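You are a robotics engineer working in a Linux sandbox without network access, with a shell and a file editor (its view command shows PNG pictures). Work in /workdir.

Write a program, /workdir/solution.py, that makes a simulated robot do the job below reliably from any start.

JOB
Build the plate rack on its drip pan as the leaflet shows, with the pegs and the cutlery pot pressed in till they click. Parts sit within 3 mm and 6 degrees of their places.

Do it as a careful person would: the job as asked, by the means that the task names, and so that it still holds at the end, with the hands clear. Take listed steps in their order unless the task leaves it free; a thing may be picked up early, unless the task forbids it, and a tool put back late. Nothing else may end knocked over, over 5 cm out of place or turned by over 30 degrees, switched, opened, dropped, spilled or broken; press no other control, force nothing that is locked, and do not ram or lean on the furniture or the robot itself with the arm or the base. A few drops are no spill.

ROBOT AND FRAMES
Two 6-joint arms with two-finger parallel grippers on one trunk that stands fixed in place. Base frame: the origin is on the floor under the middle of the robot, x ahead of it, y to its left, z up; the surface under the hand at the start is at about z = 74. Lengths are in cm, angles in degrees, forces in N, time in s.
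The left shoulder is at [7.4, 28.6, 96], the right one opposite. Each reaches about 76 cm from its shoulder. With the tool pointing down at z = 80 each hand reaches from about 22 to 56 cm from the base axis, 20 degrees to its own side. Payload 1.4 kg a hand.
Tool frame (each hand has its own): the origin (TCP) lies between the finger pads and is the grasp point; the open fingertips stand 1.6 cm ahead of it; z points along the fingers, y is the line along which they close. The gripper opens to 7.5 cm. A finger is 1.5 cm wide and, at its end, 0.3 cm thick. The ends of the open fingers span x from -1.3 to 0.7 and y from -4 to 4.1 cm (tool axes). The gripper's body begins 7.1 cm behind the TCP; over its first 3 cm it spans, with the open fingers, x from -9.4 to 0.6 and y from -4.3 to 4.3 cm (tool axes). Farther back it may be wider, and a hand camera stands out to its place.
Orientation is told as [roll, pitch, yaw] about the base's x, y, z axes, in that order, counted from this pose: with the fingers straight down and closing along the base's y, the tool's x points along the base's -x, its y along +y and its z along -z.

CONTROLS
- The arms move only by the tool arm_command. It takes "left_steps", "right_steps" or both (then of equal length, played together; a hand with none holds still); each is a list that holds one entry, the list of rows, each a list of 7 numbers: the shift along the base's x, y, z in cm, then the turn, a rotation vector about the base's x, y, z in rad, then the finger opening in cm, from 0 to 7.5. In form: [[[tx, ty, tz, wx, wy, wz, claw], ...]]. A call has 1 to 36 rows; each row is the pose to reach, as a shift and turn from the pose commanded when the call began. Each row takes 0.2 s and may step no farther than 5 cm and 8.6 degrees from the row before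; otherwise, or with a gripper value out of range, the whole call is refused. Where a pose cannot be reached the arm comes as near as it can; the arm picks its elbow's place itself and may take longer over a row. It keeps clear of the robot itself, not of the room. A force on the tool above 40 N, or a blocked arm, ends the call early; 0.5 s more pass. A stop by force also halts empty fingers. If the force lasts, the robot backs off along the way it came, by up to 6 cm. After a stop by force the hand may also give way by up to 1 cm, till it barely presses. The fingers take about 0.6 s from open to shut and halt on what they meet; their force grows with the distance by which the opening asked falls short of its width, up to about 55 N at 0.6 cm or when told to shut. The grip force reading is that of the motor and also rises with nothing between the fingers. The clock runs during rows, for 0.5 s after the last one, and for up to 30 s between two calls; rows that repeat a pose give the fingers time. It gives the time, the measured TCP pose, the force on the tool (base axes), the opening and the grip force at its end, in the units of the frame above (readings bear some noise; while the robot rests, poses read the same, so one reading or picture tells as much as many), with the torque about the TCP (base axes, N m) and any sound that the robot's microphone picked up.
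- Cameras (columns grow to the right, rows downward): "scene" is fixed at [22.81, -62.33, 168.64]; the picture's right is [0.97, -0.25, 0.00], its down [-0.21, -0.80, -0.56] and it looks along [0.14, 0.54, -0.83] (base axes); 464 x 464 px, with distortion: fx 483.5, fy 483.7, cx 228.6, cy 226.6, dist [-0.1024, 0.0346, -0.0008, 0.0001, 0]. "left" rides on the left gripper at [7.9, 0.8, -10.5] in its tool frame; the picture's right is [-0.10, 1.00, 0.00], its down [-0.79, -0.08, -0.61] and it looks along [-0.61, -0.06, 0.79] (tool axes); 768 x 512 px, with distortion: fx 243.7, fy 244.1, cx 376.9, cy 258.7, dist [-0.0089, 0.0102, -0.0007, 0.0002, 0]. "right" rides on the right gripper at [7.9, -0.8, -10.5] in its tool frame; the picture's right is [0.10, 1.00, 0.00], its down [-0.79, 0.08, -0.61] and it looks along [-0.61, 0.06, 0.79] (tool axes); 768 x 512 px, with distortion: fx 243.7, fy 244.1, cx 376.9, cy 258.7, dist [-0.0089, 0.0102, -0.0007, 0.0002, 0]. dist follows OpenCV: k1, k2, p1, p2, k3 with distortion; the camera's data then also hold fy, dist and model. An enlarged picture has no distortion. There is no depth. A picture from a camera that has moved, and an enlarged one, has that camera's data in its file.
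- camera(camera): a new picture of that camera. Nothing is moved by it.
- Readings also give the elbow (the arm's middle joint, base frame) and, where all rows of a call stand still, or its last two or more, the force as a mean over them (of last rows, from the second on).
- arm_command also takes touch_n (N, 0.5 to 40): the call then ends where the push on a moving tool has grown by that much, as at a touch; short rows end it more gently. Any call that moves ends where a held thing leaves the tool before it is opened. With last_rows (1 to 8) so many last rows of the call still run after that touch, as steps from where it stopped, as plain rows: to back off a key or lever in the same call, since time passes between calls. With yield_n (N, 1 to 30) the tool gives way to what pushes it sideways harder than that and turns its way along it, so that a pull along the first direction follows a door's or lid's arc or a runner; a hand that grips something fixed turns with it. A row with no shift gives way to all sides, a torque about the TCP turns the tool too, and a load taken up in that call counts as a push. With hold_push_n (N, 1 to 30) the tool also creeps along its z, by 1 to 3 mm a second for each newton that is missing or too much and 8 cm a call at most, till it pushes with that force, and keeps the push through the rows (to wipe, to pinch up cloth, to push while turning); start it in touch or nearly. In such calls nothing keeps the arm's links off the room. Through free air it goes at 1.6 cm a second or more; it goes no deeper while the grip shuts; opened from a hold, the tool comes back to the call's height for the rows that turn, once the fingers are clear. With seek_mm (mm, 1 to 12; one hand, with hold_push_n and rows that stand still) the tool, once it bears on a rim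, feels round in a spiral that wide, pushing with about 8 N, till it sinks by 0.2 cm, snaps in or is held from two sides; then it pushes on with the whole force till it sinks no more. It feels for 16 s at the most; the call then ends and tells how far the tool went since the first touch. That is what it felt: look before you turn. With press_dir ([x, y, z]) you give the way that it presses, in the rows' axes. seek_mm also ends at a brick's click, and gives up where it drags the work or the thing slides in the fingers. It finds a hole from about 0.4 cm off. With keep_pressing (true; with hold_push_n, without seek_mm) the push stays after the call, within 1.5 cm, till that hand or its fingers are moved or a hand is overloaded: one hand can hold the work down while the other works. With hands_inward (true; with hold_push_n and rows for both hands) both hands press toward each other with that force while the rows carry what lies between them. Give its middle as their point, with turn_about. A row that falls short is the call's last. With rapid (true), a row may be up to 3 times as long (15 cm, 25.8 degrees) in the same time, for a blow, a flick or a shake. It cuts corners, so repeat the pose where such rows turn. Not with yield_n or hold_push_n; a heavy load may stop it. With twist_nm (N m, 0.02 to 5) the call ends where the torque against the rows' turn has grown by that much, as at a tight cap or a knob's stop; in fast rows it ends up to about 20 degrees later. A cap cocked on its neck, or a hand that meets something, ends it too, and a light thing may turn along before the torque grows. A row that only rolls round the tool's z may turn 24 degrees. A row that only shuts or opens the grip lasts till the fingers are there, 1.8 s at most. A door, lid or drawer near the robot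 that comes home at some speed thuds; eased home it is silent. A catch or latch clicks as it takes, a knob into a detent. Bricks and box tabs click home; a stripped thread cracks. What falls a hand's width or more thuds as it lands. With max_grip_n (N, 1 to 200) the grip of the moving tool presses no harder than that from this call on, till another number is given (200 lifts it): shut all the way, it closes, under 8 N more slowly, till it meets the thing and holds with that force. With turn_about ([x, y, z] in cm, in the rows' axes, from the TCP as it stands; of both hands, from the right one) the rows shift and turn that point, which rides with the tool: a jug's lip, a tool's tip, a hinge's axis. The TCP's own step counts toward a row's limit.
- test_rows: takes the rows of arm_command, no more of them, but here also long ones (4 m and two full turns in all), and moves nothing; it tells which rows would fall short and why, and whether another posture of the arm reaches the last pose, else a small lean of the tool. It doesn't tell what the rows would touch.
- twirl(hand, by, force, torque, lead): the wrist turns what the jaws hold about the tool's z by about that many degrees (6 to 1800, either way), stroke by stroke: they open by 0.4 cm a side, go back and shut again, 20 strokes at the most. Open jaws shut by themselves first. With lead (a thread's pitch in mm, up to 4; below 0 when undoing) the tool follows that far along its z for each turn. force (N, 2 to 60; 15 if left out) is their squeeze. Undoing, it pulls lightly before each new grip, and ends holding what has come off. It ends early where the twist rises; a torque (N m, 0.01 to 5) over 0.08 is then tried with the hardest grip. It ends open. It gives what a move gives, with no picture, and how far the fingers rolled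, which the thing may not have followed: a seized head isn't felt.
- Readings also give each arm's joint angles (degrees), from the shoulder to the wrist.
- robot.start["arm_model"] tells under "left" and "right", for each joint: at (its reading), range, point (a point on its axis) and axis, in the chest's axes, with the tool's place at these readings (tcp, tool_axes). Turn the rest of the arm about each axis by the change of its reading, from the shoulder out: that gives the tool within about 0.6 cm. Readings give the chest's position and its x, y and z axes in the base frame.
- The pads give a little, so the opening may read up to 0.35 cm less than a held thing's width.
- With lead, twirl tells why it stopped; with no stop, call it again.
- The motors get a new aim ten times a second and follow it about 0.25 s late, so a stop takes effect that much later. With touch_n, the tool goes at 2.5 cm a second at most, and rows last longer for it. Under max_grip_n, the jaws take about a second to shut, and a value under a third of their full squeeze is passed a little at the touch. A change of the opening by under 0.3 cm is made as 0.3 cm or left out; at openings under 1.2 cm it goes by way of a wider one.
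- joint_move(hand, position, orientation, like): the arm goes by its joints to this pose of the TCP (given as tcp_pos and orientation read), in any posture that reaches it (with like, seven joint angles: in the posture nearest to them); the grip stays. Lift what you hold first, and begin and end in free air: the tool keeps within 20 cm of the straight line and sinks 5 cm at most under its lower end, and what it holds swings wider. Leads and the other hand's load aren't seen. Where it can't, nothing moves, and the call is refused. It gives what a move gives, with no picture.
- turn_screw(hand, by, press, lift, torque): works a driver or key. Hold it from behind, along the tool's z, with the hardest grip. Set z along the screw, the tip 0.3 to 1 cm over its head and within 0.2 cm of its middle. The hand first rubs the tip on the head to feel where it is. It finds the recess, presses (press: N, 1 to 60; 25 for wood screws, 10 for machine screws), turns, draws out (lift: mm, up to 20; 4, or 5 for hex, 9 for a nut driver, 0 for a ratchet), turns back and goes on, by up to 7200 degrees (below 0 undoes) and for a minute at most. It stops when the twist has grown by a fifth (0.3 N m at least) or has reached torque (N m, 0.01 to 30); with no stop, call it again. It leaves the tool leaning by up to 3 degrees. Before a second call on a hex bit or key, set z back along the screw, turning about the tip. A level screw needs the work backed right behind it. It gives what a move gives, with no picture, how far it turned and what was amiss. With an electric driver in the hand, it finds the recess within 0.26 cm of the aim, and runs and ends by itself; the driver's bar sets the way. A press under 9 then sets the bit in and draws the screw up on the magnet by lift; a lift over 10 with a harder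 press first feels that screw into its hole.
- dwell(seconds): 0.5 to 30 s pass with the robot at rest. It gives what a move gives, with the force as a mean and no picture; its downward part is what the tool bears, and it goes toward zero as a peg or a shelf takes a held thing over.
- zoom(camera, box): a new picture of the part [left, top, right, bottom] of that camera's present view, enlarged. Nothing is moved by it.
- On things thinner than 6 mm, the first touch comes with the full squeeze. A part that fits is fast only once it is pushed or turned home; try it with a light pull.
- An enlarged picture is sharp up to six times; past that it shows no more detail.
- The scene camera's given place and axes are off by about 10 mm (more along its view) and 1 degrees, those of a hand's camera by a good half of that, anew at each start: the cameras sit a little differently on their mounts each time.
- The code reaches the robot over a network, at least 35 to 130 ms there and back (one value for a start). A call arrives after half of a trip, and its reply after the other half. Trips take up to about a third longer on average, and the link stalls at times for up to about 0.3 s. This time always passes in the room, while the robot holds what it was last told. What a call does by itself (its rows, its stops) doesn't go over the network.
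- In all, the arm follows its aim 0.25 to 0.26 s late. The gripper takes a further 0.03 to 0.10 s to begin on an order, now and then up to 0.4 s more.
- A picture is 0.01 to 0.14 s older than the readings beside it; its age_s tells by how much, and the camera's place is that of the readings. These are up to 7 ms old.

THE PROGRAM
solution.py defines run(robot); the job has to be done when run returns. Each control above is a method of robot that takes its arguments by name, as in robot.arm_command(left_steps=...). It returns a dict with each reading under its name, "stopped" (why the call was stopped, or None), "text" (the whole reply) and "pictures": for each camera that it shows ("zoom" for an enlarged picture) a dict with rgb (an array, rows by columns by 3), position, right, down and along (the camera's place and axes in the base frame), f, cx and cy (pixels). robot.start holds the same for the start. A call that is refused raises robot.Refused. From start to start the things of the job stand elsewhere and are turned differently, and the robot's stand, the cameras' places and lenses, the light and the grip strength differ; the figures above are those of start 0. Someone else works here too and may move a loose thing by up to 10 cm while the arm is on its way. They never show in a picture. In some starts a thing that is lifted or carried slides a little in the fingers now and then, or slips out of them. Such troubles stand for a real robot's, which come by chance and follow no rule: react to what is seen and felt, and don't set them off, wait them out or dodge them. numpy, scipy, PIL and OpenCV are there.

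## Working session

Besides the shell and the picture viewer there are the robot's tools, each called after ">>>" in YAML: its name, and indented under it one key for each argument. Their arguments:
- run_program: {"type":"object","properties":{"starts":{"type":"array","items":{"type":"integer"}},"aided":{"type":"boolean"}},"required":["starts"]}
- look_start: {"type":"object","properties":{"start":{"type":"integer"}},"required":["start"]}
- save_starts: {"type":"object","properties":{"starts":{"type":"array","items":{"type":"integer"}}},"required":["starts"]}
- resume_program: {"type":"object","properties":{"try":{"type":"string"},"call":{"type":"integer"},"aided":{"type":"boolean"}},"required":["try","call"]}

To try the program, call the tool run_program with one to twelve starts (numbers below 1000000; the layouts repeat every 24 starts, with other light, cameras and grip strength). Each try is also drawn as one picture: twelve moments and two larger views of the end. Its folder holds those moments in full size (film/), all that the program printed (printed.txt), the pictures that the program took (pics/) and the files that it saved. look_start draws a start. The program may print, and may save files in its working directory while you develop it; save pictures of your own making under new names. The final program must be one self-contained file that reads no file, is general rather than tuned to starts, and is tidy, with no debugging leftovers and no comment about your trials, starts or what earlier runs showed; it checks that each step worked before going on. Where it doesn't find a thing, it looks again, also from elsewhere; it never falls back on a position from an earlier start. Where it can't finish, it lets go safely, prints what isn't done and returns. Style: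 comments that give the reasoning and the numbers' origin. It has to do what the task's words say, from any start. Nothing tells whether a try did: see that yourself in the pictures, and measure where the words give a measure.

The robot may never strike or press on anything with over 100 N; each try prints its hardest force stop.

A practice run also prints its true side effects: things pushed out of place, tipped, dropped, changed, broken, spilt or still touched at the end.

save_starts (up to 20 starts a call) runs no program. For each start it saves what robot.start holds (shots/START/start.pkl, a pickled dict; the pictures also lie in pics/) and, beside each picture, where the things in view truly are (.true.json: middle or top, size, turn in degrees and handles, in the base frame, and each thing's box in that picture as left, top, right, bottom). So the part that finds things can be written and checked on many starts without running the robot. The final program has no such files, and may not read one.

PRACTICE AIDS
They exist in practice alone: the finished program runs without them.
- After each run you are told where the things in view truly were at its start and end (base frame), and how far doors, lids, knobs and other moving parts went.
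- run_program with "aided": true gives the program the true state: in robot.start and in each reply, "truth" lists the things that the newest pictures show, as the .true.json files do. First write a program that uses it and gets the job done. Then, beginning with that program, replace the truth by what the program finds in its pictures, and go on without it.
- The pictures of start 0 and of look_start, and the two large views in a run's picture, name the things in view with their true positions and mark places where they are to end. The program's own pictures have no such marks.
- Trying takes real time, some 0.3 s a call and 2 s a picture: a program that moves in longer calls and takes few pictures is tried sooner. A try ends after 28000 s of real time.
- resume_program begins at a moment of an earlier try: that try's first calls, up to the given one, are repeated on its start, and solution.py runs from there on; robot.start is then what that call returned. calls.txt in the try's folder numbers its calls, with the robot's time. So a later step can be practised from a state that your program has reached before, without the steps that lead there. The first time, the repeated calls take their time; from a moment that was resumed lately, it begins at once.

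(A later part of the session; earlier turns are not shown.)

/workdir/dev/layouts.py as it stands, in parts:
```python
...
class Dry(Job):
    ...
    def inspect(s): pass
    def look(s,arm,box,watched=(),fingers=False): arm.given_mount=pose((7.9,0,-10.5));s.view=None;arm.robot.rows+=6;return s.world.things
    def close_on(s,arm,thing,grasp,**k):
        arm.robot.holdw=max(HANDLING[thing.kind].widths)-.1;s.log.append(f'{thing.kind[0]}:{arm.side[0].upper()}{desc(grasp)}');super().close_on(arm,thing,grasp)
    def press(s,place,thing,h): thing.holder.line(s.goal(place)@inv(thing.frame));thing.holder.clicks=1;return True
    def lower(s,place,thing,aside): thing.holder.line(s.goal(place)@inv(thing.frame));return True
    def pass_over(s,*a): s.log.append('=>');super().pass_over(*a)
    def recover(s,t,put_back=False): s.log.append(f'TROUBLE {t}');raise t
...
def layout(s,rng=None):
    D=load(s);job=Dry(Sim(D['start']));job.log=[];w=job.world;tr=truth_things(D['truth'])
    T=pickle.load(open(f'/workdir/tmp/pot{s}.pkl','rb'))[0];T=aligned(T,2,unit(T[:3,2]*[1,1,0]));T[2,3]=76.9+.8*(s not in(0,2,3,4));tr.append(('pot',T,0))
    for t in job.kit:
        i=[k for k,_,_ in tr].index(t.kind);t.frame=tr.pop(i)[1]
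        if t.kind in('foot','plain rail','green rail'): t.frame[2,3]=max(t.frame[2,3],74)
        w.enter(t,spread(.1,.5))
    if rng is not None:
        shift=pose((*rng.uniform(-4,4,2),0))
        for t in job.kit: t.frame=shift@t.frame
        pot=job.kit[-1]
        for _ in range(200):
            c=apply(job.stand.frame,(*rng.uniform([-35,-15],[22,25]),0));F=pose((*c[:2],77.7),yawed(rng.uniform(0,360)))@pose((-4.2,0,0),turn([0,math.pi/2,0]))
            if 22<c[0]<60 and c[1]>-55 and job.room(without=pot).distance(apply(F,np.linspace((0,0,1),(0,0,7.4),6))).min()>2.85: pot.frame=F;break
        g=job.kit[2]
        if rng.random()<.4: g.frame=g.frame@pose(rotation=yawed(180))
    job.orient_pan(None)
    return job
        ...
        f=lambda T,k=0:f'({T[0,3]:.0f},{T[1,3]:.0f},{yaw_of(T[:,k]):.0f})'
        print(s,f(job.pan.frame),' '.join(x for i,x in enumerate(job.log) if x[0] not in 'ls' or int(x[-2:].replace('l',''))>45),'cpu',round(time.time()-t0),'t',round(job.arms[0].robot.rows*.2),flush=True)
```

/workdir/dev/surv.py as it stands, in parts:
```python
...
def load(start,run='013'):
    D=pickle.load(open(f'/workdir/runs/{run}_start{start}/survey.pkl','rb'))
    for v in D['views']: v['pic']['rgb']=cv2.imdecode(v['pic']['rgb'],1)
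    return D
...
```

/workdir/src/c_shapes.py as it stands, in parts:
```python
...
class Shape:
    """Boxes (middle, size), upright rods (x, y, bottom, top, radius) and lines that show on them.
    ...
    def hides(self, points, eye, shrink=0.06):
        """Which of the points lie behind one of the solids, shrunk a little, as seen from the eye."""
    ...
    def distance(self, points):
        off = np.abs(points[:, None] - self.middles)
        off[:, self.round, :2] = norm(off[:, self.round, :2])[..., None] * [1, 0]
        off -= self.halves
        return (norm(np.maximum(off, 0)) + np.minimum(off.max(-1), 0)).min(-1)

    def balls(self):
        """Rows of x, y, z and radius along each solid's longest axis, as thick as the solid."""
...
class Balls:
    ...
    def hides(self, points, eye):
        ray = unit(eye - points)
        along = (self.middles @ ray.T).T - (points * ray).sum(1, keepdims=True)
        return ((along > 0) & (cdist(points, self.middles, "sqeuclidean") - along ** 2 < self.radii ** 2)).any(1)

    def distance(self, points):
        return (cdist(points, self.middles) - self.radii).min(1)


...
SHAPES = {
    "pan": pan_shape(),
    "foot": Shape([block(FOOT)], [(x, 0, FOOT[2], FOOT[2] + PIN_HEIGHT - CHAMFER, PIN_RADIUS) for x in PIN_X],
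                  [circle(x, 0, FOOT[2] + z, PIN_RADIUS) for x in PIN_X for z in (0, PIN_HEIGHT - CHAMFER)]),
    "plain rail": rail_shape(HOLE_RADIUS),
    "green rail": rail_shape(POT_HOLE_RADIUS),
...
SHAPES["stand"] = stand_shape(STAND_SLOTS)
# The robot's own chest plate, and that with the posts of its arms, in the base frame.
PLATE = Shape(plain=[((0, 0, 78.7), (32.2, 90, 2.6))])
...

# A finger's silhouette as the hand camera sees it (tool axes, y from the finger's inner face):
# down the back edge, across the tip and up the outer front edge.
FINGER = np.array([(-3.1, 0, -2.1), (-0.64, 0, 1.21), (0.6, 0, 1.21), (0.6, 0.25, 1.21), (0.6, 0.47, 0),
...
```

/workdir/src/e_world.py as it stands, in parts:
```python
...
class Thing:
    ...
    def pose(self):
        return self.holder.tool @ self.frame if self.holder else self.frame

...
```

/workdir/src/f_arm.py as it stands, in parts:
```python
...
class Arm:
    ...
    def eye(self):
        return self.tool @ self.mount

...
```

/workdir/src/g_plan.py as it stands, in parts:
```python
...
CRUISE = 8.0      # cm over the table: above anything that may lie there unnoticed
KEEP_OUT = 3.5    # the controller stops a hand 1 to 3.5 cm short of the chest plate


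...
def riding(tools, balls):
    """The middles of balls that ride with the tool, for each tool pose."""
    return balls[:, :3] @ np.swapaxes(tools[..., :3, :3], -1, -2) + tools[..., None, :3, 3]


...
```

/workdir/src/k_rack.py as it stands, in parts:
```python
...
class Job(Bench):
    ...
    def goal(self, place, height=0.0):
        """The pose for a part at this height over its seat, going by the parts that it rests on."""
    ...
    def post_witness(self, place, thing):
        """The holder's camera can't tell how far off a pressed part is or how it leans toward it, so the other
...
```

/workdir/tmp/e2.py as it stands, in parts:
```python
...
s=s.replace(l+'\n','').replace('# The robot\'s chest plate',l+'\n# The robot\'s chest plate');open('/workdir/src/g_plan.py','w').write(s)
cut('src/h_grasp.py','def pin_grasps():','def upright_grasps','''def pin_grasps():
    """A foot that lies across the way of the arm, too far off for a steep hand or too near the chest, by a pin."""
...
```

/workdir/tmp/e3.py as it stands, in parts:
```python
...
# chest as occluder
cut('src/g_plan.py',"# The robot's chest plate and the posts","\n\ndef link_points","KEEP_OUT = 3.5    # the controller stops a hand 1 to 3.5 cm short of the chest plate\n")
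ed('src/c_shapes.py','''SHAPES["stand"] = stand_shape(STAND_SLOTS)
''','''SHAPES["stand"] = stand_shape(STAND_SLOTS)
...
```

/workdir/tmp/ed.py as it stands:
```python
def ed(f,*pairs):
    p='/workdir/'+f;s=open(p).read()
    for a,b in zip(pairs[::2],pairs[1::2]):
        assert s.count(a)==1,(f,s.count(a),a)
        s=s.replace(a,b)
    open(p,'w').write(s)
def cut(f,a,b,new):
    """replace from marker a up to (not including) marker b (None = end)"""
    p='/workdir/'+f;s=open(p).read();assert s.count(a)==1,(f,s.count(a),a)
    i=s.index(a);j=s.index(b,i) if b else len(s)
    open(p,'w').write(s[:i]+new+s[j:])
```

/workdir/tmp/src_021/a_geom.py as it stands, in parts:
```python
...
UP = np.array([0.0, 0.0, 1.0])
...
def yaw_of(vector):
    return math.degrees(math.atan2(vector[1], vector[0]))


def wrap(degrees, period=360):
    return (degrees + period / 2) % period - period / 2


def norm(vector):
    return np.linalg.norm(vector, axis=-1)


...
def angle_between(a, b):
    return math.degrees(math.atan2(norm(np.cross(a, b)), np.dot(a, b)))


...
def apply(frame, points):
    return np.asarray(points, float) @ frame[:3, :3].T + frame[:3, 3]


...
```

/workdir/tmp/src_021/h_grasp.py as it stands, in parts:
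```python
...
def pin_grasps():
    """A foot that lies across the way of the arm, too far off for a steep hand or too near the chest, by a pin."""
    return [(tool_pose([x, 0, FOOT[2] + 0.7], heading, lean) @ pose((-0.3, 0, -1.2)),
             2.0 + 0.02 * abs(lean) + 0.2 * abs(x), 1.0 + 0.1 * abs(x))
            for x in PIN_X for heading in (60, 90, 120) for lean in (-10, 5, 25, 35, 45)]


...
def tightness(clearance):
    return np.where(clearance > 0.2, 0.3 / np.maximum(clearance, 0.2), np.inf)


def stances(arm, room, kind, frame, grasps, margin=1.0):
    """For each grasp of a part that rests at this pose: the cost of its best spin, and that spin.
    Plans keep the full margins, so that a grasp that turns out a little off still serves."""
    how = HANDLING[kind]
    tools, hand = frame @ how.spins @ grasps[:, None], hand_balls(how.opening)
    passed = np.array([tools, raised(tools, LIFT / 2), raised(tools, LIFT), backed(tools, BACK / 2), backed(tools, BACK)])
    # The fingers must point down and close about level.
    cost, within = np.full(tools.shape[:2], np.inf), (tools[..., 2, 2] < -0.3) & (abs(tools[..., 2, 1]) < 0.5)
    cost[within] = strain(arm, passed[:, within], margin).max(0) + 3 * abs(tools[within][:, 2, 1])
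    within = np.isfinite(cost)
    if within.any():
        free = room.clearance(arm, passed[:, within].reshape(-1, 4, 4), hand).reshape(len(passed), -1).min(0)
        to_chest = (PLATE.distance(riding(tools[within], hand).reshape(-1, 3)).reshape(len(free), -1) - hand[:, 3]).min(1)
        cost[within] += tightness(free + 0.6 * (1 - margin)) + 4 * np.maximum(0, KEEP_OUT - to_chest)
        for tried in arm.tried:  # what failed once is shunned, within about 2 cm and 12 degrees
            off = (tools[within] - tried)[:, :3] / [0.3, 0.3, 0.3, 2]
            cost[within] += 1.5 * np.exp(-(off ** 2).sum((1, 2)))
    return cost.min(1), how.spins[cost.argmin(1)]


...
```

```bash
cd /workdir; cat > tmp/e4.py <<'E'
from ed import *
cut('src/c_shapes.py',"# The robot's own chest plate","\n# A finger's silhouette",'''# The robot's own chest plate with the posts of its arms, in the base frame.
CHEST = Shape(rods=[(6, y, 85, 100, 5.5) for y in (-30, 30)], plain=[((0, 0, 82.5), (32.4, 90, 6.4))])
''')
ed('src/g_plan.py',"KEEP_OUT = 3.5    # the controller stops a hand 1 to 3.5 cm short of the chest plate\n","")
ed('src/h_grasp.py','''        to_chest = (PLATE.distance(riding(tools[within], hand).reshape(-1, 3)).reshape(len(free), -1) - hand[:, 3]).min(1)
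        cost[within] += tightness(free + 0.6 * (1 - margin)) + 4 * np.maximum(0, KEEP_OUT - to_chest)
''','''        eyes, underside = (tools[within] @ arm.mount)[:, :3, 3], apply(frame, SHAPES[kind].balls()[::3, :3]) - [1, 0, 1]
        blind = np.mean([CHEST.hides(np.tile(point, (len(eyes), 1)), eyes) for point in underside], 0)
        cost[within] += tightness(free + 0.6 * (1 - margin)) + 6 * blind
''','for lean in (-10, 5, 25, 35, 45)]','for lean in (-35, -22, -10, 5, 25, 35, 45)]')
ed('dev/layouts.py',"        if t.kind in('foot'","        for a in job.arms: a.given_mount=pose((7.9,0,-10.5),np.array([[0,1,0],[-.79,0,-.61],[-.61,0,.79]]).T)\n        if t.kind in('foot'",'arm.given_mount=pose((7.9,0,-10.5));','',
"    def pass_over(s,*a)","""    def post_witness(s,place,thing):
        o=super().post_witness(place,thing)
        if not o: s.log.append('NOWITNESS');return
        t=s.goal(place)[:3,3]+3*UP;a,b=t-o.eye[:3,3],t-thing.holder.eye[:3,3];s.wit.append(f'{abs(wrap(yaw_of(a)-yaw_of(b))):.0f}/{angle_between(a,UP)-90:.0f}/{norm(a):.0f}');return o
    def pass_over(s,*a)""",'def press(s,place,thing,h)','def press(s,place,thing,aside)','job.log=[];','job.log=[];job.wit=[];',"rows*.2),flush","rows*.2),'\\n   ',*job.wit,flush")
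E
cd tmp; python e4.py; cd ..; python - <<'E'
import pickle
print({tuple(pickle.load(open(f'/workdir/shots/{s}/start.pkl','rb'))['chest position']) for s in range(12)})
E
(python dev/layouts.py 0 1 2 3 4 5 > tmp/o1.txt 2>&1 &  python dev/layouts.py 6 7 8 9 10 11 > tmp/o2.txt 2>&1; wait); cat tmp/o1.txt tmp/o2.txt
```

```text
{(0.0, -0.02, 96.03), (-0.01, 0.0, 96.01), (0.01, -0.01, 95.99), (0.0, 0.01, 95.98), (0.0, -0.02, 95.99), (-0.0, 0.02, 95.99), (0.0, -0.0, 95.97), (-0.0, -0.01, 96.0), (0.01, -0.0, 95.99), (-0.02, -0.0, 96.01), (-0.0, -0.02, 96.0)}
0 (32,5,-2) f:Rx-0z4.0l45 f:Lx0z2.2l10 p:Lx0z2.2l10 p:Lx0z2.2l10 g:Lx6z2.2l10 => g:Rx-12z2.2l10 p:Rx0z4.0l60 cpu 83 t 620 
    90/15/24 111/23/29 123/23/29 90/43/35 113/15/35 78/23/35 83/23/35 89/33/35 79/33/35 70/23/35 116/33/35 130/23/35
1 (37,12,-90) f:Lx0z2.2l10 f:Lx0z2.2l10 p:Lx0z2.2l10 p:Lx0z2.2l10 g:Lx0z2.2l10 p:Lx0z2.2l105 => p:Rx0z6.6l15 cpu 82 t 589 
    87/15/24 87/15/24 86/15/24 89/15/29 100/23/29 108/23/29 98/23/29 84/23/29 127/23/29 59/33/35 80/33/29 89/23/35
2 (45,11,-90) f:Lx0z2.2l10 f:Lx0z2.2l10 p:Lx0z2.2l10 p:Lx0z2.2l10 g:Lx0z2.2l10 l:Rx0z7.5l46 p:Rx0z2.2l105 => p:Lx0z6.6l15 cpu 71 t 588 
    91/15/24 95/15/24 86/15/29 81/15/29 95/15/24 87/15/24 90/15/29 88/15/29 90/15/29 98/15/24 77/23/29 104/15/29
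3 (45,2,10) f:Lx0z2.2l10 f:Lx0z2.2l30 p:Lx0z2.2l10 p:Lx0z2.2l10 g:Lx6z2.2l30 => g:Rx-6z2.1l40 p:Rx0z2.2l105 => p:Lx0z7.6l33 cpu 42 t 604 
    92/15/24 88/15/24 88/15/24 92/23/29 98/15/29 101/15/29 92/15/29 104/15/29 97/15/35 94/15/35 99/15/35 91/15/29
4 (45,15,-85) f:Lx0z2.2l10 f:Lx0z2.2l10 p:Lx0z2.2l10 p:Lx-3z2.2l30 g:Lx0z2.2l10 l:Lx0z7.5l46 p:Rx0z2.2l75 => p:Lx0z7.6l15 cpu 40 t 592 
    90/15/24 87/15/24 93/15/24 91/15/29 91/15/24 93/15/24 90/15/29 88/15/29 92/15/29 88/15/29 105/23/29 91/15/29
5 (36,6,-90) f:Lx2z2.2l10 f:Lx-8z2.2l12 p:Lx0z2.2l10 p:Lx0z2.2l10 g:Lx0z2.2l10 p:Rx0z6.6l46 cpu 35 t 586 
    88/15/24 87/15/24 86/15/29 84/15/29 110/23/29 99/23/29 92/15/29 83/23/29 60/33/35 81/33/35 80/33/35 75/23/35
6 (49,6,-98) f:Lx0z2.2l10 f:Lx0z2.2l20 p:Lx-3z2.2l20 => p:Rx12z2.2l20 p:Lx0z2.2l10 g:Lx0z2.2l10 l:Rx0z7.5l52 l:Rx0z7.5l46 p:Rx0z2.2l105 => p:Lx0z6.6l15 cpu 52 t 616 
    95/15/24 94/15/24 89/15/29 86/15/29 91/15/24 89/15/24 87/15/24 89/15/29 95/15/24 95/15/24 84/15/24 85/15/29
7 (50,5,-7) f:Lx0z2.2l10 f:Lx0z4.1l35 p:Lx0z2.2l10 p:Lx0z2.2l10 g:Lx0z2.2l20 l:Rx0z7.5l52 p:Rx0z2.2l105 => p:Lx0z6.6l40 cpu 45 t 596 
    96/15/24 92/15/24 88/15/24 93/15/24 102/15/35 83/15/35 88/15/29 91/15/24 69/15/35 71/15/29 88/15/29 87/15/29
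8 (50,12,-90) f:Lx0z2.2l10 f:Lx0z2.2l20 p:Lx0z2.1l40 p:Lx0z2.2l10 g:Lx0z2.2l10 l:Lx0z7.5l52 l:Rx0z7.5l52 l:Rx0z7.5l46 l:Rx0z7.5l52 p:Rx0z4.0l105 => p:Lx0z7.6l25 cpu 47 t 592 
    89/15/29 93/15/24 90/15/29 85/15/29 92/15/24 89/15/24 86/15/29 91/15/29 93/15/24 94/15/24 93/15/29 89/15/29
9 (43,13,-12) f:Lx0z2.2l10 f:Lx0z2.2l20 p:Lx0z2.2l10 p:Lx0z2.2l10 g:Lx0z2.2l30 l:Lx0z7.5l46 p:Rx0z2.2l105 => p:Lx0z6.6l15 cpu 62 t 601 
    86/15/29 90/15/24 94/15/24 94/23/29 105/15/35 100/15/35 96/23/29 106/23/29 87/23/35 90/23/29 61/23/29 88/15/29
10 (41,-4,-93) f:Lx0z2.2l10 f:Rx-2z2.2l30 p:Lx-3z2.2l20 p:Lx0z2.2l10 g:Lx0z2.2l10 p:Rx0z2.2l105 => p:Lx0z6.6l25 cpu 58 t 605 
    91/15/24 85/15/24 90/15/29 79/15/29 84/15/24 83/15/24 87/15/29 84/15/29 93/23/29 88/23/29 85/23/29 111/15/29
11 (49,10,-90) f:Lx0z2.2l10 f:Lx-2z2.1l40 p:Lx0z2.2l30 p:Lx0z2.2l10 g:Lx0z2.2l10 l:Rx0z7.5l46 l:Rx0z7.5l46 p:Rx0z2.2l90 => p:Lx0z6.6l25 cpu 43 t 591 
    89/15/24 88/15/24 85/15/29 81/15/29 94/15/24 93/15/24 89/15/29 84/15/29 87/15/29 90/15/24 89/15/24 89/15/29
```

```bash
cd /workdir; wc -l src/*; cat src/k_rack.py
```

```text
   104 src/a_geom.py
    87 src/b_kin.py
   226 src/c_shapes.py
   177 src/d_view.py
   206 src/e_world.py
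   195 src/f_arm.py
    88 src/g_plan.py
   133 src/h_grasp.py
   191 src/i_find.py
   252 src/j_job.py
   414 src/k_rack.py
  2073 total


# ---------------------------------------------------------------------------------------------
# Building the rack
# ---------------------------------------------------------------------------------------------

HOVER = 0.45                                  # cm over the mouth at which a part is lined up
FORCES = (7, 13, 18, 22, 26, 30, 34)          # N; the task gives 6 to 30 for a push fit
CAUGHT = 0.6                                  # cm over its seat from which a pressed part may lift its rail
# Offsets (cm, along and across the view) for further tries at a hole; its chamfer catches 1.5 mm.
TRIES = [(0, 0), (0, 0), (0, 0.16), (0, -0.16), (0.16, 0), (-0.16, 0), (0, 0),
         (0.2, 0.2), (-0.2, -0.2), (0.2, -0.2), (-0.2, 0.2)]
ATTEMPTS = 7                                  # at one place, counting those that a moved or slipped part spoils
TOLERANCE = 0.3                               # cm, from the task


class Place:
    """Where a part belongs, as a pose in the pan's frame, and the places that it rests on. It meets
    the mouth of its pocket or hole at `mouth` cm over its seat, with the given points of its own."""

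    def __init__(self, name, kind, local, bases=()):
        self.name, self.kind, self.local, self.bases, self.thing = name, kind, local, bases, None
        self.pressed = len(bases) == 1
        self.mouth, self.points = [(LUG_HEIGHT, [(-8, 0, 0), (8, 0, 0)]), (TENON, [(0, 0, -TENON)]),
                                   (PIN_HEIGHT, [(-PIN_HOLE_X, 0, 0), (PIN_HOLE_X, 0, 0)])][len(bases)]


def leaflet_places(pan, stand):
    """The leaflet's steps 2 to 8 in order. In a row the far pegs go first, so none is reached over."""
    feet = [Place(f"{side} foot", "foot", pose((x, 0, PAN_FLOOR), yawed(90)))
            for side, x in (("left", -PIN_HOLE_X), ("right", PIN_HOLE_X))]
    rails = [Place(f"{row} rail", kind, pose((0, y, PAN_FLOOR + FOOT[2])), feet)
             for row, kind, y in zip(("back", "middle", "front"), ("plain rail", "plain rail", "green rail"), PIN_X[::-1])]
    pressed = []
    for rail, kind, holes in zip(rails + rails[2:], ("long peg", "long peg", "short peg", "pot"),
                                 (PEG_HOLE_X, PEG_HOLE_X, PEG_HOLE_X[:3], PEG_HOLE_X[3:])):
        row = [Place(f"{kind} in hole {PEG_HOLE_X.index(x) + 1} of the {rail.name}", kind, rail.local @ pose((x, 0, RAIL[2])), [rail])
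               for x in holes]
        pressed += sorted(row, key=lambda place: -norm((pan @ place.local)[:3, 3] - stand))
    return feet + rails + pressed


class Job(Bench):
    def __init__(self, robot):
        super().__init__(robot)
        self.slots, self.places, self.doubtful, self.witness = list(STAND_SLOTS), [], [], None
        self.kit[-1].collar = pose((*RING_AT, RING_TOP))

    # -- Where things are and where they go

    def lost(self):
        return [thing for thing in self.kit if thing not in self.world.things and thing not in self.pan.riders]

    def stock(self, kind):
        """The parts of a kind that are to be had, as things or as slots of the stand, with their poses.
        They come in lots by urgency: one that lies loose on the pan is in the way, so it should be the next."""
        loose = [(thing, thing.pose) for thing in self.world.things if thing.kind == kind and thing not in self.pan.riders]
        on_pan = [(thing, frame) for thing, frame in loose if (abs((inv(self.pan.frame) @ frame)[:2, 3]) < PAN_HALF).all()]
        standing = [(slot, self.stand.frame @ pose((*slot[1], COLLAR_TOP))) for slot in self.slots if slot[0] == kind]
        return [lot for lot in (on_pan, loose, standing) if lot]

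    def gather(self, kind=None):
        """Search the table for the things whose places are unknown. What stays hidden is sought
        again, from elsewhere, if it is a fixture or if no other part of this kind is left."""
        for _ in range(3):
            if not any(thing in (self.pan, self.stand) or not thing.sought or thing.kind == kind and not self.stock(kind)
                       for thing in self.lost()):
                return
            views = self.survey()
            for thing in self.lost():
                before, thing.sought = thing.frame, True
                if not self.still_in_collar(thing, views) and find(self.world, thing, views) and thing is self.pan:
                    self.orient_pan(before)
                if thing is self.stand and before is None:
                    review(self.world, views)
        for fixture in set(self.lost()) & {self.pan, self.stand}:
            raise Failed(f"the {fixture.kind} cannot be found")

    def still_in_collar(self, thing, views):
        if thing.collar is None or self.stand in self.lost():
            return False
        before = self.world.state()
        self.world.spawn(thing, self.stand, thing.collar, spread(0.04, 1))
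        shown = [(self.world.see(thing, view, firm=True), thing.last_fit is not None) for view in replay(views)]
        if sum(seen for seen, _ in shown) < max(3, sum(expected for _, expected in shown) / 2):
            self.world.revert(before)
        return thing in self.world.things

    def orient_pan(self, before):
        """The pan looks the same both ways round. The green rail goes on the side of the arm that
        fetches the short pegs, or stays where it is, and what was built rides along."""
        ways = [self.pan.frame, self.pan.frame @ pose(rotation=yawed(180))]
        holes = [(x, PIN_X[0], 0) for x in PEG_HOLE_X[:3]]
        self.pan.frame = min(ways, key=lambda way: -way[:3, 0] @ before[:3, 0] if self.pan.riders
                             else norm(apply(way, holes) - self.arms[1].linkage.base).max())
        for rider in self.pan.riders:
            self.world.spawn(rider, self.pan, inv(before) @ rider.frame, spread((0.12, 0.12, 0.02), 0.4))

    def goal(self, place, height=0.0):
        """The pose for a part at this height over its seat, going by the parts that it rests on."""
        asked = [base.thing.frame @ inv(base.local) @ place.local for base in place.bases] or [self.pan.frame @ place.local]
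        frame = asked[0]
        if len(asked) == 2:
            left, right = (apply(frame, point) for frame, point in zip(asked, place.points))
            frame = pose((left + right) / 2, yawed(yaw_of(right - left)))
        return raised(aligned(frame, 2, UP), height)

    def offsets(self, place, thing):
        return apply(thing.pose, place.points) - apply(self.goal(place), place.points)

    def height(self, place, thing):
        return self.offsets(place, thing)[:, 2].max()

    # -- Getting a part into a hand that can fit it

    def finishing(self, place, without=None):
        """For each arm, the cost of fitting a part with each grasp."""
        how, room = HANDLING[place.kind], self.room(without=without)
        return {arm: stances(arm, room, place.kind, self.goal(place), how.grasps)[0] + how.fitting for arm in self.arms}

    def best_of(self, place, lot):
        """The arm, the part and the grasp that serve this place best, or None."""
        how, options = HANDLING[place.kind], []
        finish = self.finishing(place, lot[0][0] if len(lot) == 1 else None)
        for arm, (source, frame) in itertools.product(self.arms, lot):
            costs, spins = stances(arm, self.room(), place.kind, frame, how.grasps)
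            options += [(costs[k] + how.carrying[k], finish[arm][k], arm, source, spins[k] @ how.grasps[k])
                        for k in np.flatnonzero(np.isfinite(costs))]
        # Plans with a hand-over take long to work out, so only the easiest grasps are followed up.
        options.sort(key=lambda option: option[0])
        best = min(options, key=lambda option: sum(option[:2]), default=(np.inf, np.inf))
        for batch, again, beyond in ((options[:8], False, 2 * HAND_OVER), (options[8:30], False, np.inf), (options[:8], True, np.inf)):
            for cost, _, arm, source, grasp in batch:
                if sum(best[:2]) >= beyond:
                    rest = self.onward(arm, place.kind, grasp, finish, again)[0]
                    best = min(best, (cost, rest, arm, source, grasp), key=lambda option: sum(option[:2]))
        return best[2:] if np.isfinite(best[1]) else None

    def choose(self, place):
        for lot in self.stock(place.kind):
            best = self.best_of(place, lot)
            if best:
                arm, source, grasp = best
                return arm, source if isinstance(source, Thing) else self.single_out(source), grasp
        raise Failed(f"no hand can bring a {place.kind} to its place")

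    def single_out(self, slot):
        """A peg that is about to be taken becomes a thing of its own."""
        self.slots.remove(slot)
        self.stand.shape = stand_shape(self.slots)
        peg = Thing(slot[0])
        peg.collar = pose((*slot[1], COLLAR_TOP))
        self.kit.append(peg)
        return self.world.spawn(peg, self.stand, peg.collar, spread(0.04, 1))

    def fetch(self, place):
        """A part for this place, held so that it can be fitted, and its frame turned to suit."""
        thing = next((thing for thing in self.world.things if thing.holder), None)
        if not thing:
            arm, thing, grasp = self.choose(place)
            self.pick(arm, thing, grasp)
        how = HANDLING[place.kind]
        for _ in range(3):
            grasp = inv(thing.frame)
            (cost,), (spin,) = stances(thing.holder, self.room(), place.kind, self.goal(place), grasp[None], 0.5)
            cost, passed = cost if how.fits(grasp) else np.inf, np.inf
            if cost > 2 * HAND_OVER:
                passed, meeting, theirs = self.onward(thing.holder, place.kind, grasp, self.finishing(place), np.isinf(cost))
            if cost < passed:
                thing.frame = thing.frame @ inv(spin)
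                return thing
            if np.isinf(passed):
                break
            self.pass_over(thing, meeting, theirs)
        self.set_down(thing)
        raise Failed(f"the {place.kind} could not be brought to its place as it was held")

    # -- Fitting it

    def post_witness(self, place, thing):
        """The holder's camera can't tell how far off a pressed part is or how it leans toward it, so the other
        hand's camera watches from the side: from as low and as square to the first as gives a clear view."""
        arm, other, seat = thing.holder, self.other(thing.holder), self.goal(place)
        target, tools = seat[:3, 3] + 3 * UP, []
        for aside, lean, distance in itertools.product(range(-42, 43, 7), (12, 22, 32, 42, 50), (24, 29, 35)):
            tool = tool_pose((0, 0, 0), yaw_of(target - other.linkage.base) + aside, lean)
            tools.append(pose(target - apply(tool @ other.mount, distance * unit(np.array(AFAR_RAY)))) @ tool)
        tools, work = np.array(tools), seat @ inv(thing.frame)
        room = self.room(*[arm_solid(arm, tool, arm.width) for tool in (arm.tool, work, backed(work, BACK))])
        cost = strain(other, tools) / 4 + 2 * tightness(room.clearance(other, tools, hand_balls(FULL_OPEN)) - 2)
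        points = apply(seat, [(x, y, z) for x, y in ((0.7, 0), (-0.7, 0), (0, 0.7), (0, -0.7)) for z in (0.1, 0.6, 1.5, 3, 5)])
        solids = self.world.solids((thing, arm, other)) + [(arm.shape, inv(work))]
        for k in np.flatnonzero(np.isfinite(cost)):
            eye = (tools[k] @ other.mount)[:3, 3]
            shown = 1 - np.any([solid.hides(apply(back, points), apply(back, eye)) for solid, back in solids], 0).mean()
            square = abs(np.cross(unit(target - eye), unit((target - arm.eye[:3, 3]) * [1, 1, 0]))[2])
            cost[k] += norm(target - eye) / 60 - 3 * shown ** 2 * square
        if np.isfinite(cost.min()):
            other.opening = FULL_OPEN
            self.travel(other, tools[cost.argmin()])
            return other
        return None

    def look_at(self, place, thing):
        """Look at the part together with what it goes on."""
        self.confirm(thing.holder, framing(thing), thing, self.pan, *[base.thing for base in place.bases if place.pressed])
        if self.witness:
            self.look(self.witness, AFAR)

    def line_up(self, place, thing, aside):
        """Bring the part over the mouth, by sight. Each step lands 0.6 mm off by chance, so the demand eases."""
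        for within in (0.07, 0.1, 0.1, 0.12, 0.15, 0.2):
            self.look_at(place, thing)
            over = pose(aside) @ self.goal(place, place.mouth + HOVER)
            if norm((apply(thing.pose, place.points) - apply(over, place.points)) * [1, 1, 0.25]).max() < within:
                return
            thing.holder.steer(over @ inv(thing.frame))

    def lower(self, place, thing, aside):
        """Tells whether the part went in: a loose one to its seat, a pressed one past the mouth."""
        self.descend(thing, pose(aside) @ self.goal(place, place.mouth - 0.5), place.mouth + 0.5)
        self.look_at(place, thing)
        if place.pressed:
            return thing.holder.clicks > 0 or self.height(place, thing) < place.mouth - 0.1
        return abs(self.offsets(place, thing)[:, 2]).max() < 0.28

    def press(self, place, thing, aside):
        """Push harder and harder, keeping the part upright over its hole, and tell whether it clicked.
        On the rim a hard push would twist it out of the fingers, so that waits till the tenon is in."""
        arm = thing.holder

        def push(force, height):
            arm.push(pose(aside) @ self.goal(place, height) @ inv(thing.frame), force, thing.pose[:3, 3])

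        try:
            for force in FORCES:
                if arm.clicks or self.height(place, thing) > place.mouth - min(0.35, force / 70):
                    break
                push(force, self.height(place, thing))
                arm.unsettle(0.7, 2)
                if not arm.clicks:
                    self.world.loosen([thing], between_pads(thing, spread((0.05, 0.02, 0.05), (0.2, 1.5, 0.2))))
                    self.look_at(place, thing)
        except Failed as trouble:
            print(f"{place.name}: {trouble}")
        push(0, 0 if arm.clicks else self.height(place, thing))
        return arm.clicks > 0

    def back_off(self, place, thing):
        """The part stood on the rim. That tells how far from the camera it is, which pictures tell poorly."""
        arm, offsets = thing.holder, self.offsets(place, thing)
        point, short = apply(thing.pose, place.points)[offsets[:, 2].argmax()], place.mouth - offsets[:, 2].max()
        self.world.loosen([thing], between_pads(thing, SLIDE / 16))
        if abs(short) < 0.6 and not self.witness:
            self.world.assume(thing, place.bases[0].thing if place.pressed else self.pan, point, [short], 0.08 ** 2, axes=[2])
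        self.jostle()
        arm.steer(raised(arm.tool, place.mouth + HOVER - self.offsets(place, thing)[:, 2].min()))

    def jostle(self):
        """A touch may have moved the pan, the rack in its pockets, and each part within its play."""
        self.world.loosen([self.pan, *self.pan.riders], spread((0.04, 0.04, 0), (0, 0, 0.15)))
        if self.pan.riders:
            self.world.loosen(self.pan.riders, spread((0.06, 0.06, 0), (0, 0, 0.15)))
        for rider in self.pan.riders:
            self.world.loosen([rider], spread((0.025, 0.025, 0.01), 0.08))

    def fit(self, place, thing):
        arm, held = thing.holder, inv(thing.frame)
        inward = unit((arm.linkage.base - self.goal(place)[:3, 3]) * [1, 1, 0])
        above = [pose(back * inward) @ self.goal(place, up) @ held for up, back in ((7, 0), (7, 3), (6, 6), (4.5, 2))]
        start = self.first_free(arm, above, 1.5)
        arm.tried.append(self.goal(place) @ held)
        self.travel(arm, self.goal(place, LIFT) @ held if start is None else start)
        self.confirm(arm, WIDE, thing, self.pan)
        if len(self.pan.riders) > 2:
            self.rule_out_lookalikes(self.pan)
        self.witness = self.post_witness(place, thing) if place.pressed else None
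        if self.witness:
            self.look(self.witness, AFAR)
        self.travel(arm, self.goal(place, place.mouth + HOVER + 0.1) @ inv(thing.frame), 1.5)
        arm.clicks, caught = 0, False
        for along, across in TRIES:
            aside = yawed(yaw_of(thing.pose[:3, 3] - arm.eye[:3, 3])) @ [along, across, 0]
            if not caught:
                self.line_up(place, thing, aside)
            if (caught or self.lower(place, thing, aside)) and (not place.pressed or self.press(place, thing, aside * caught)):
                break
            # What is caught in its hole stays there, and is rocked a little for the next push.
            caught = place.pressed and self.height(place, thing) < CAUGHT
            if not caught:
                self.back_off(place, thing)
        else:
            if not caught:
                raise Failed(f"the {place.name} does not go in")
            self.doubtful.append(place)
        try:
            self.let_go(thing)
        finally:
            self.jostle()
            if place.pressed:
                self.fasten(place, thing)
        if not place.pressed:
            self.accept(place, thing, arm)

    def accept(self, place, thing, arm):
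        """A loose part that is seen to lie in its place rides with the pan from now on."""
        self.confirm(arm, WIDE, thing)
        miss = self.offsets(place, thing)
        if abs(miss[:, 2]).max() > 0.25 or norm(miss).max() > TOLERANCE + 0.1:
            raise Failed(f"the {place.name} is not seated")
        play = in_axes(thing.frame) @ spread((0.12, 0.1, 0.04), (0.3, 0.15, 0.6)) @ in_axes(thing.frame).T
        self.world.assume(thing, self.pan, thing.frame[:3, 3], gap(self.goal(place), thing.frame), play)
        self.pan.riders.append(thing)
        place.thing = thing

    def fasten(self, place, thing):
        """A part that has clicked in is one piece with its rail. It may lean a few degrees, so only its foot is looked for."""
        rail = place.bases[0]
        self.world.forget(thing)
        self.kit.remove(thing)
        rail.thing.shape = rail.thing.shape.bearing(thing.shape, *(inv(rail.local) @ place.local)[:3, 3], RAIL[2] + 2)
        place.thing = thing

    # -- The whole

    def recover(self, trouble, put_back):
        """Get the hands clear, and give up on the places of what has gone missing or left a hand."""
        lost = [thing for thing in getattr(trouble, "things", ()) if not thing.holder]
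        for arm in self.arms:
            load = self.held(arm)
            if load and HANDLING[load.kind].fills(arm.width):
                self.world.loosen([load], between_pads(load, 4 * SLIDE))
            elif load:
                lost.append(load)
        for thing in {self.pan if thing in self.pan.riders else thing for thing in lost}:
            self.lose(thing)
        for arm in sorted(self.arms, key=lambda arm: self.held(arm) is not None):
            arm.load = np.zeros(6)
            if not self.held(arm) and arm.opening < 1:
                arm.grip(min(FULL_OPEN, arm.width + 2))
            room, balls = self.surroundings(arm)
            if room.clearance(arm, arm.tool[None], balls)[0] < 2 or arm.tool[2, 3] < TABLE_Z + 18:
                arm.line(raised(arm.tool, LIFT) if self.held(arm) else backed(arm.tool, BACK))
        for load in filter(None, map(self.held, self.arms if put_back else ())):
            self.set_down(load)

    def insist(self, name, action, times):
        """Try an action up to so many times, clearing up after each failure. Tells whether it worked.
        A part that keeps failing is put back, to be looked at and taken anew."""
        trouble = None
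        for count in range(times):
            try:
                if trouble:
                    self.recover(trouble, put_back=count % 3 == 0)
                action()
                return True
            except (Failed, self.arms[0].robot.Refused) as error:
                trouble = error
                print(f"{name}: {trouble}")
        return False

    def plan(self):
        self.gather()
        self.places = leaflet_places(self.pan.frame, self.arms[1].linkage.base)

    def fill(self, place):
        if not place.thing:
            self.gather(place.kind)
            self.fit(place, self.fetch(place))
        for arm in self.arms:
            arm.tried = []

    def clear_off(self):
        """Set down what is still held and take the hands away."""
        if any(map(self.held, self.arms)) or not all(place.thing for place in self.places):
            self.recover(None, put_back=True)
        for arm in self.arms:
            self.park(arm)

    def inspect(self):
        """From above and from both sides: does each part show in its place, with the hands off?"""
        shown = set()
        for arm in self.arms:
            toward = (self.pan.frame[:3, 3] - arm.linkage.base) * [1, 1, 0]
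            tool = self.first_free(arm, [tool_pose(self.pan.frame[:3, 3] - back * unit(toward) + 24 * UP, yaw_of(toward), lean)
                                         for back, lean in ((0, 0), (5, 12), (10, 25), (15, 35))], 2.5)
            if tool is not None:
                self.travel(arm, tool)
                self.jostle()
                seen = self.look(arm, WIDE, [self.pan])
                shown.update(place for place in self.places if self.sits(place, seen))
                self.park(arm)
        self.doubtful = [place for place in self.places if place not in shown or place in self.doubtful]

    def sits(self, place, seen):
        if not place.pressed:
            return place.thing in seen and norm(self.offsets(place, place.thing)).max() < TOLERANCE
        part = Thing(place.kind, self.goal(place))
        fit = self.view.fit(self.world.outline(self.view, part), part.frame, spread(0.05, 2))
        return fit is not None and fit.support > ENOUGH


def run(robot):
    job = Job(robot)
    built = job.insist("looking round", job.plan, 3) and all(
        job.insist(place.name, lambda: job.fill(place), ATTEMPTS) for place in job.places)
    if not job.insist("clearing off", job.clear_off, 3):
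        print("Not done: the hands could not be taken clear.")
    if not built:
        print("Not done:", ", ".join(place.name for place in job.places if not place.thing) or "the whole rack")
    elif not job.insist("the last look", job.inspect, 2) or job.doubtful:
        print("All parts were fitted, but not seen in place at the end:", ", ".join(place.name for place in job.doubtful) or "the rack")
    else:
        print("The rack is built.")
```

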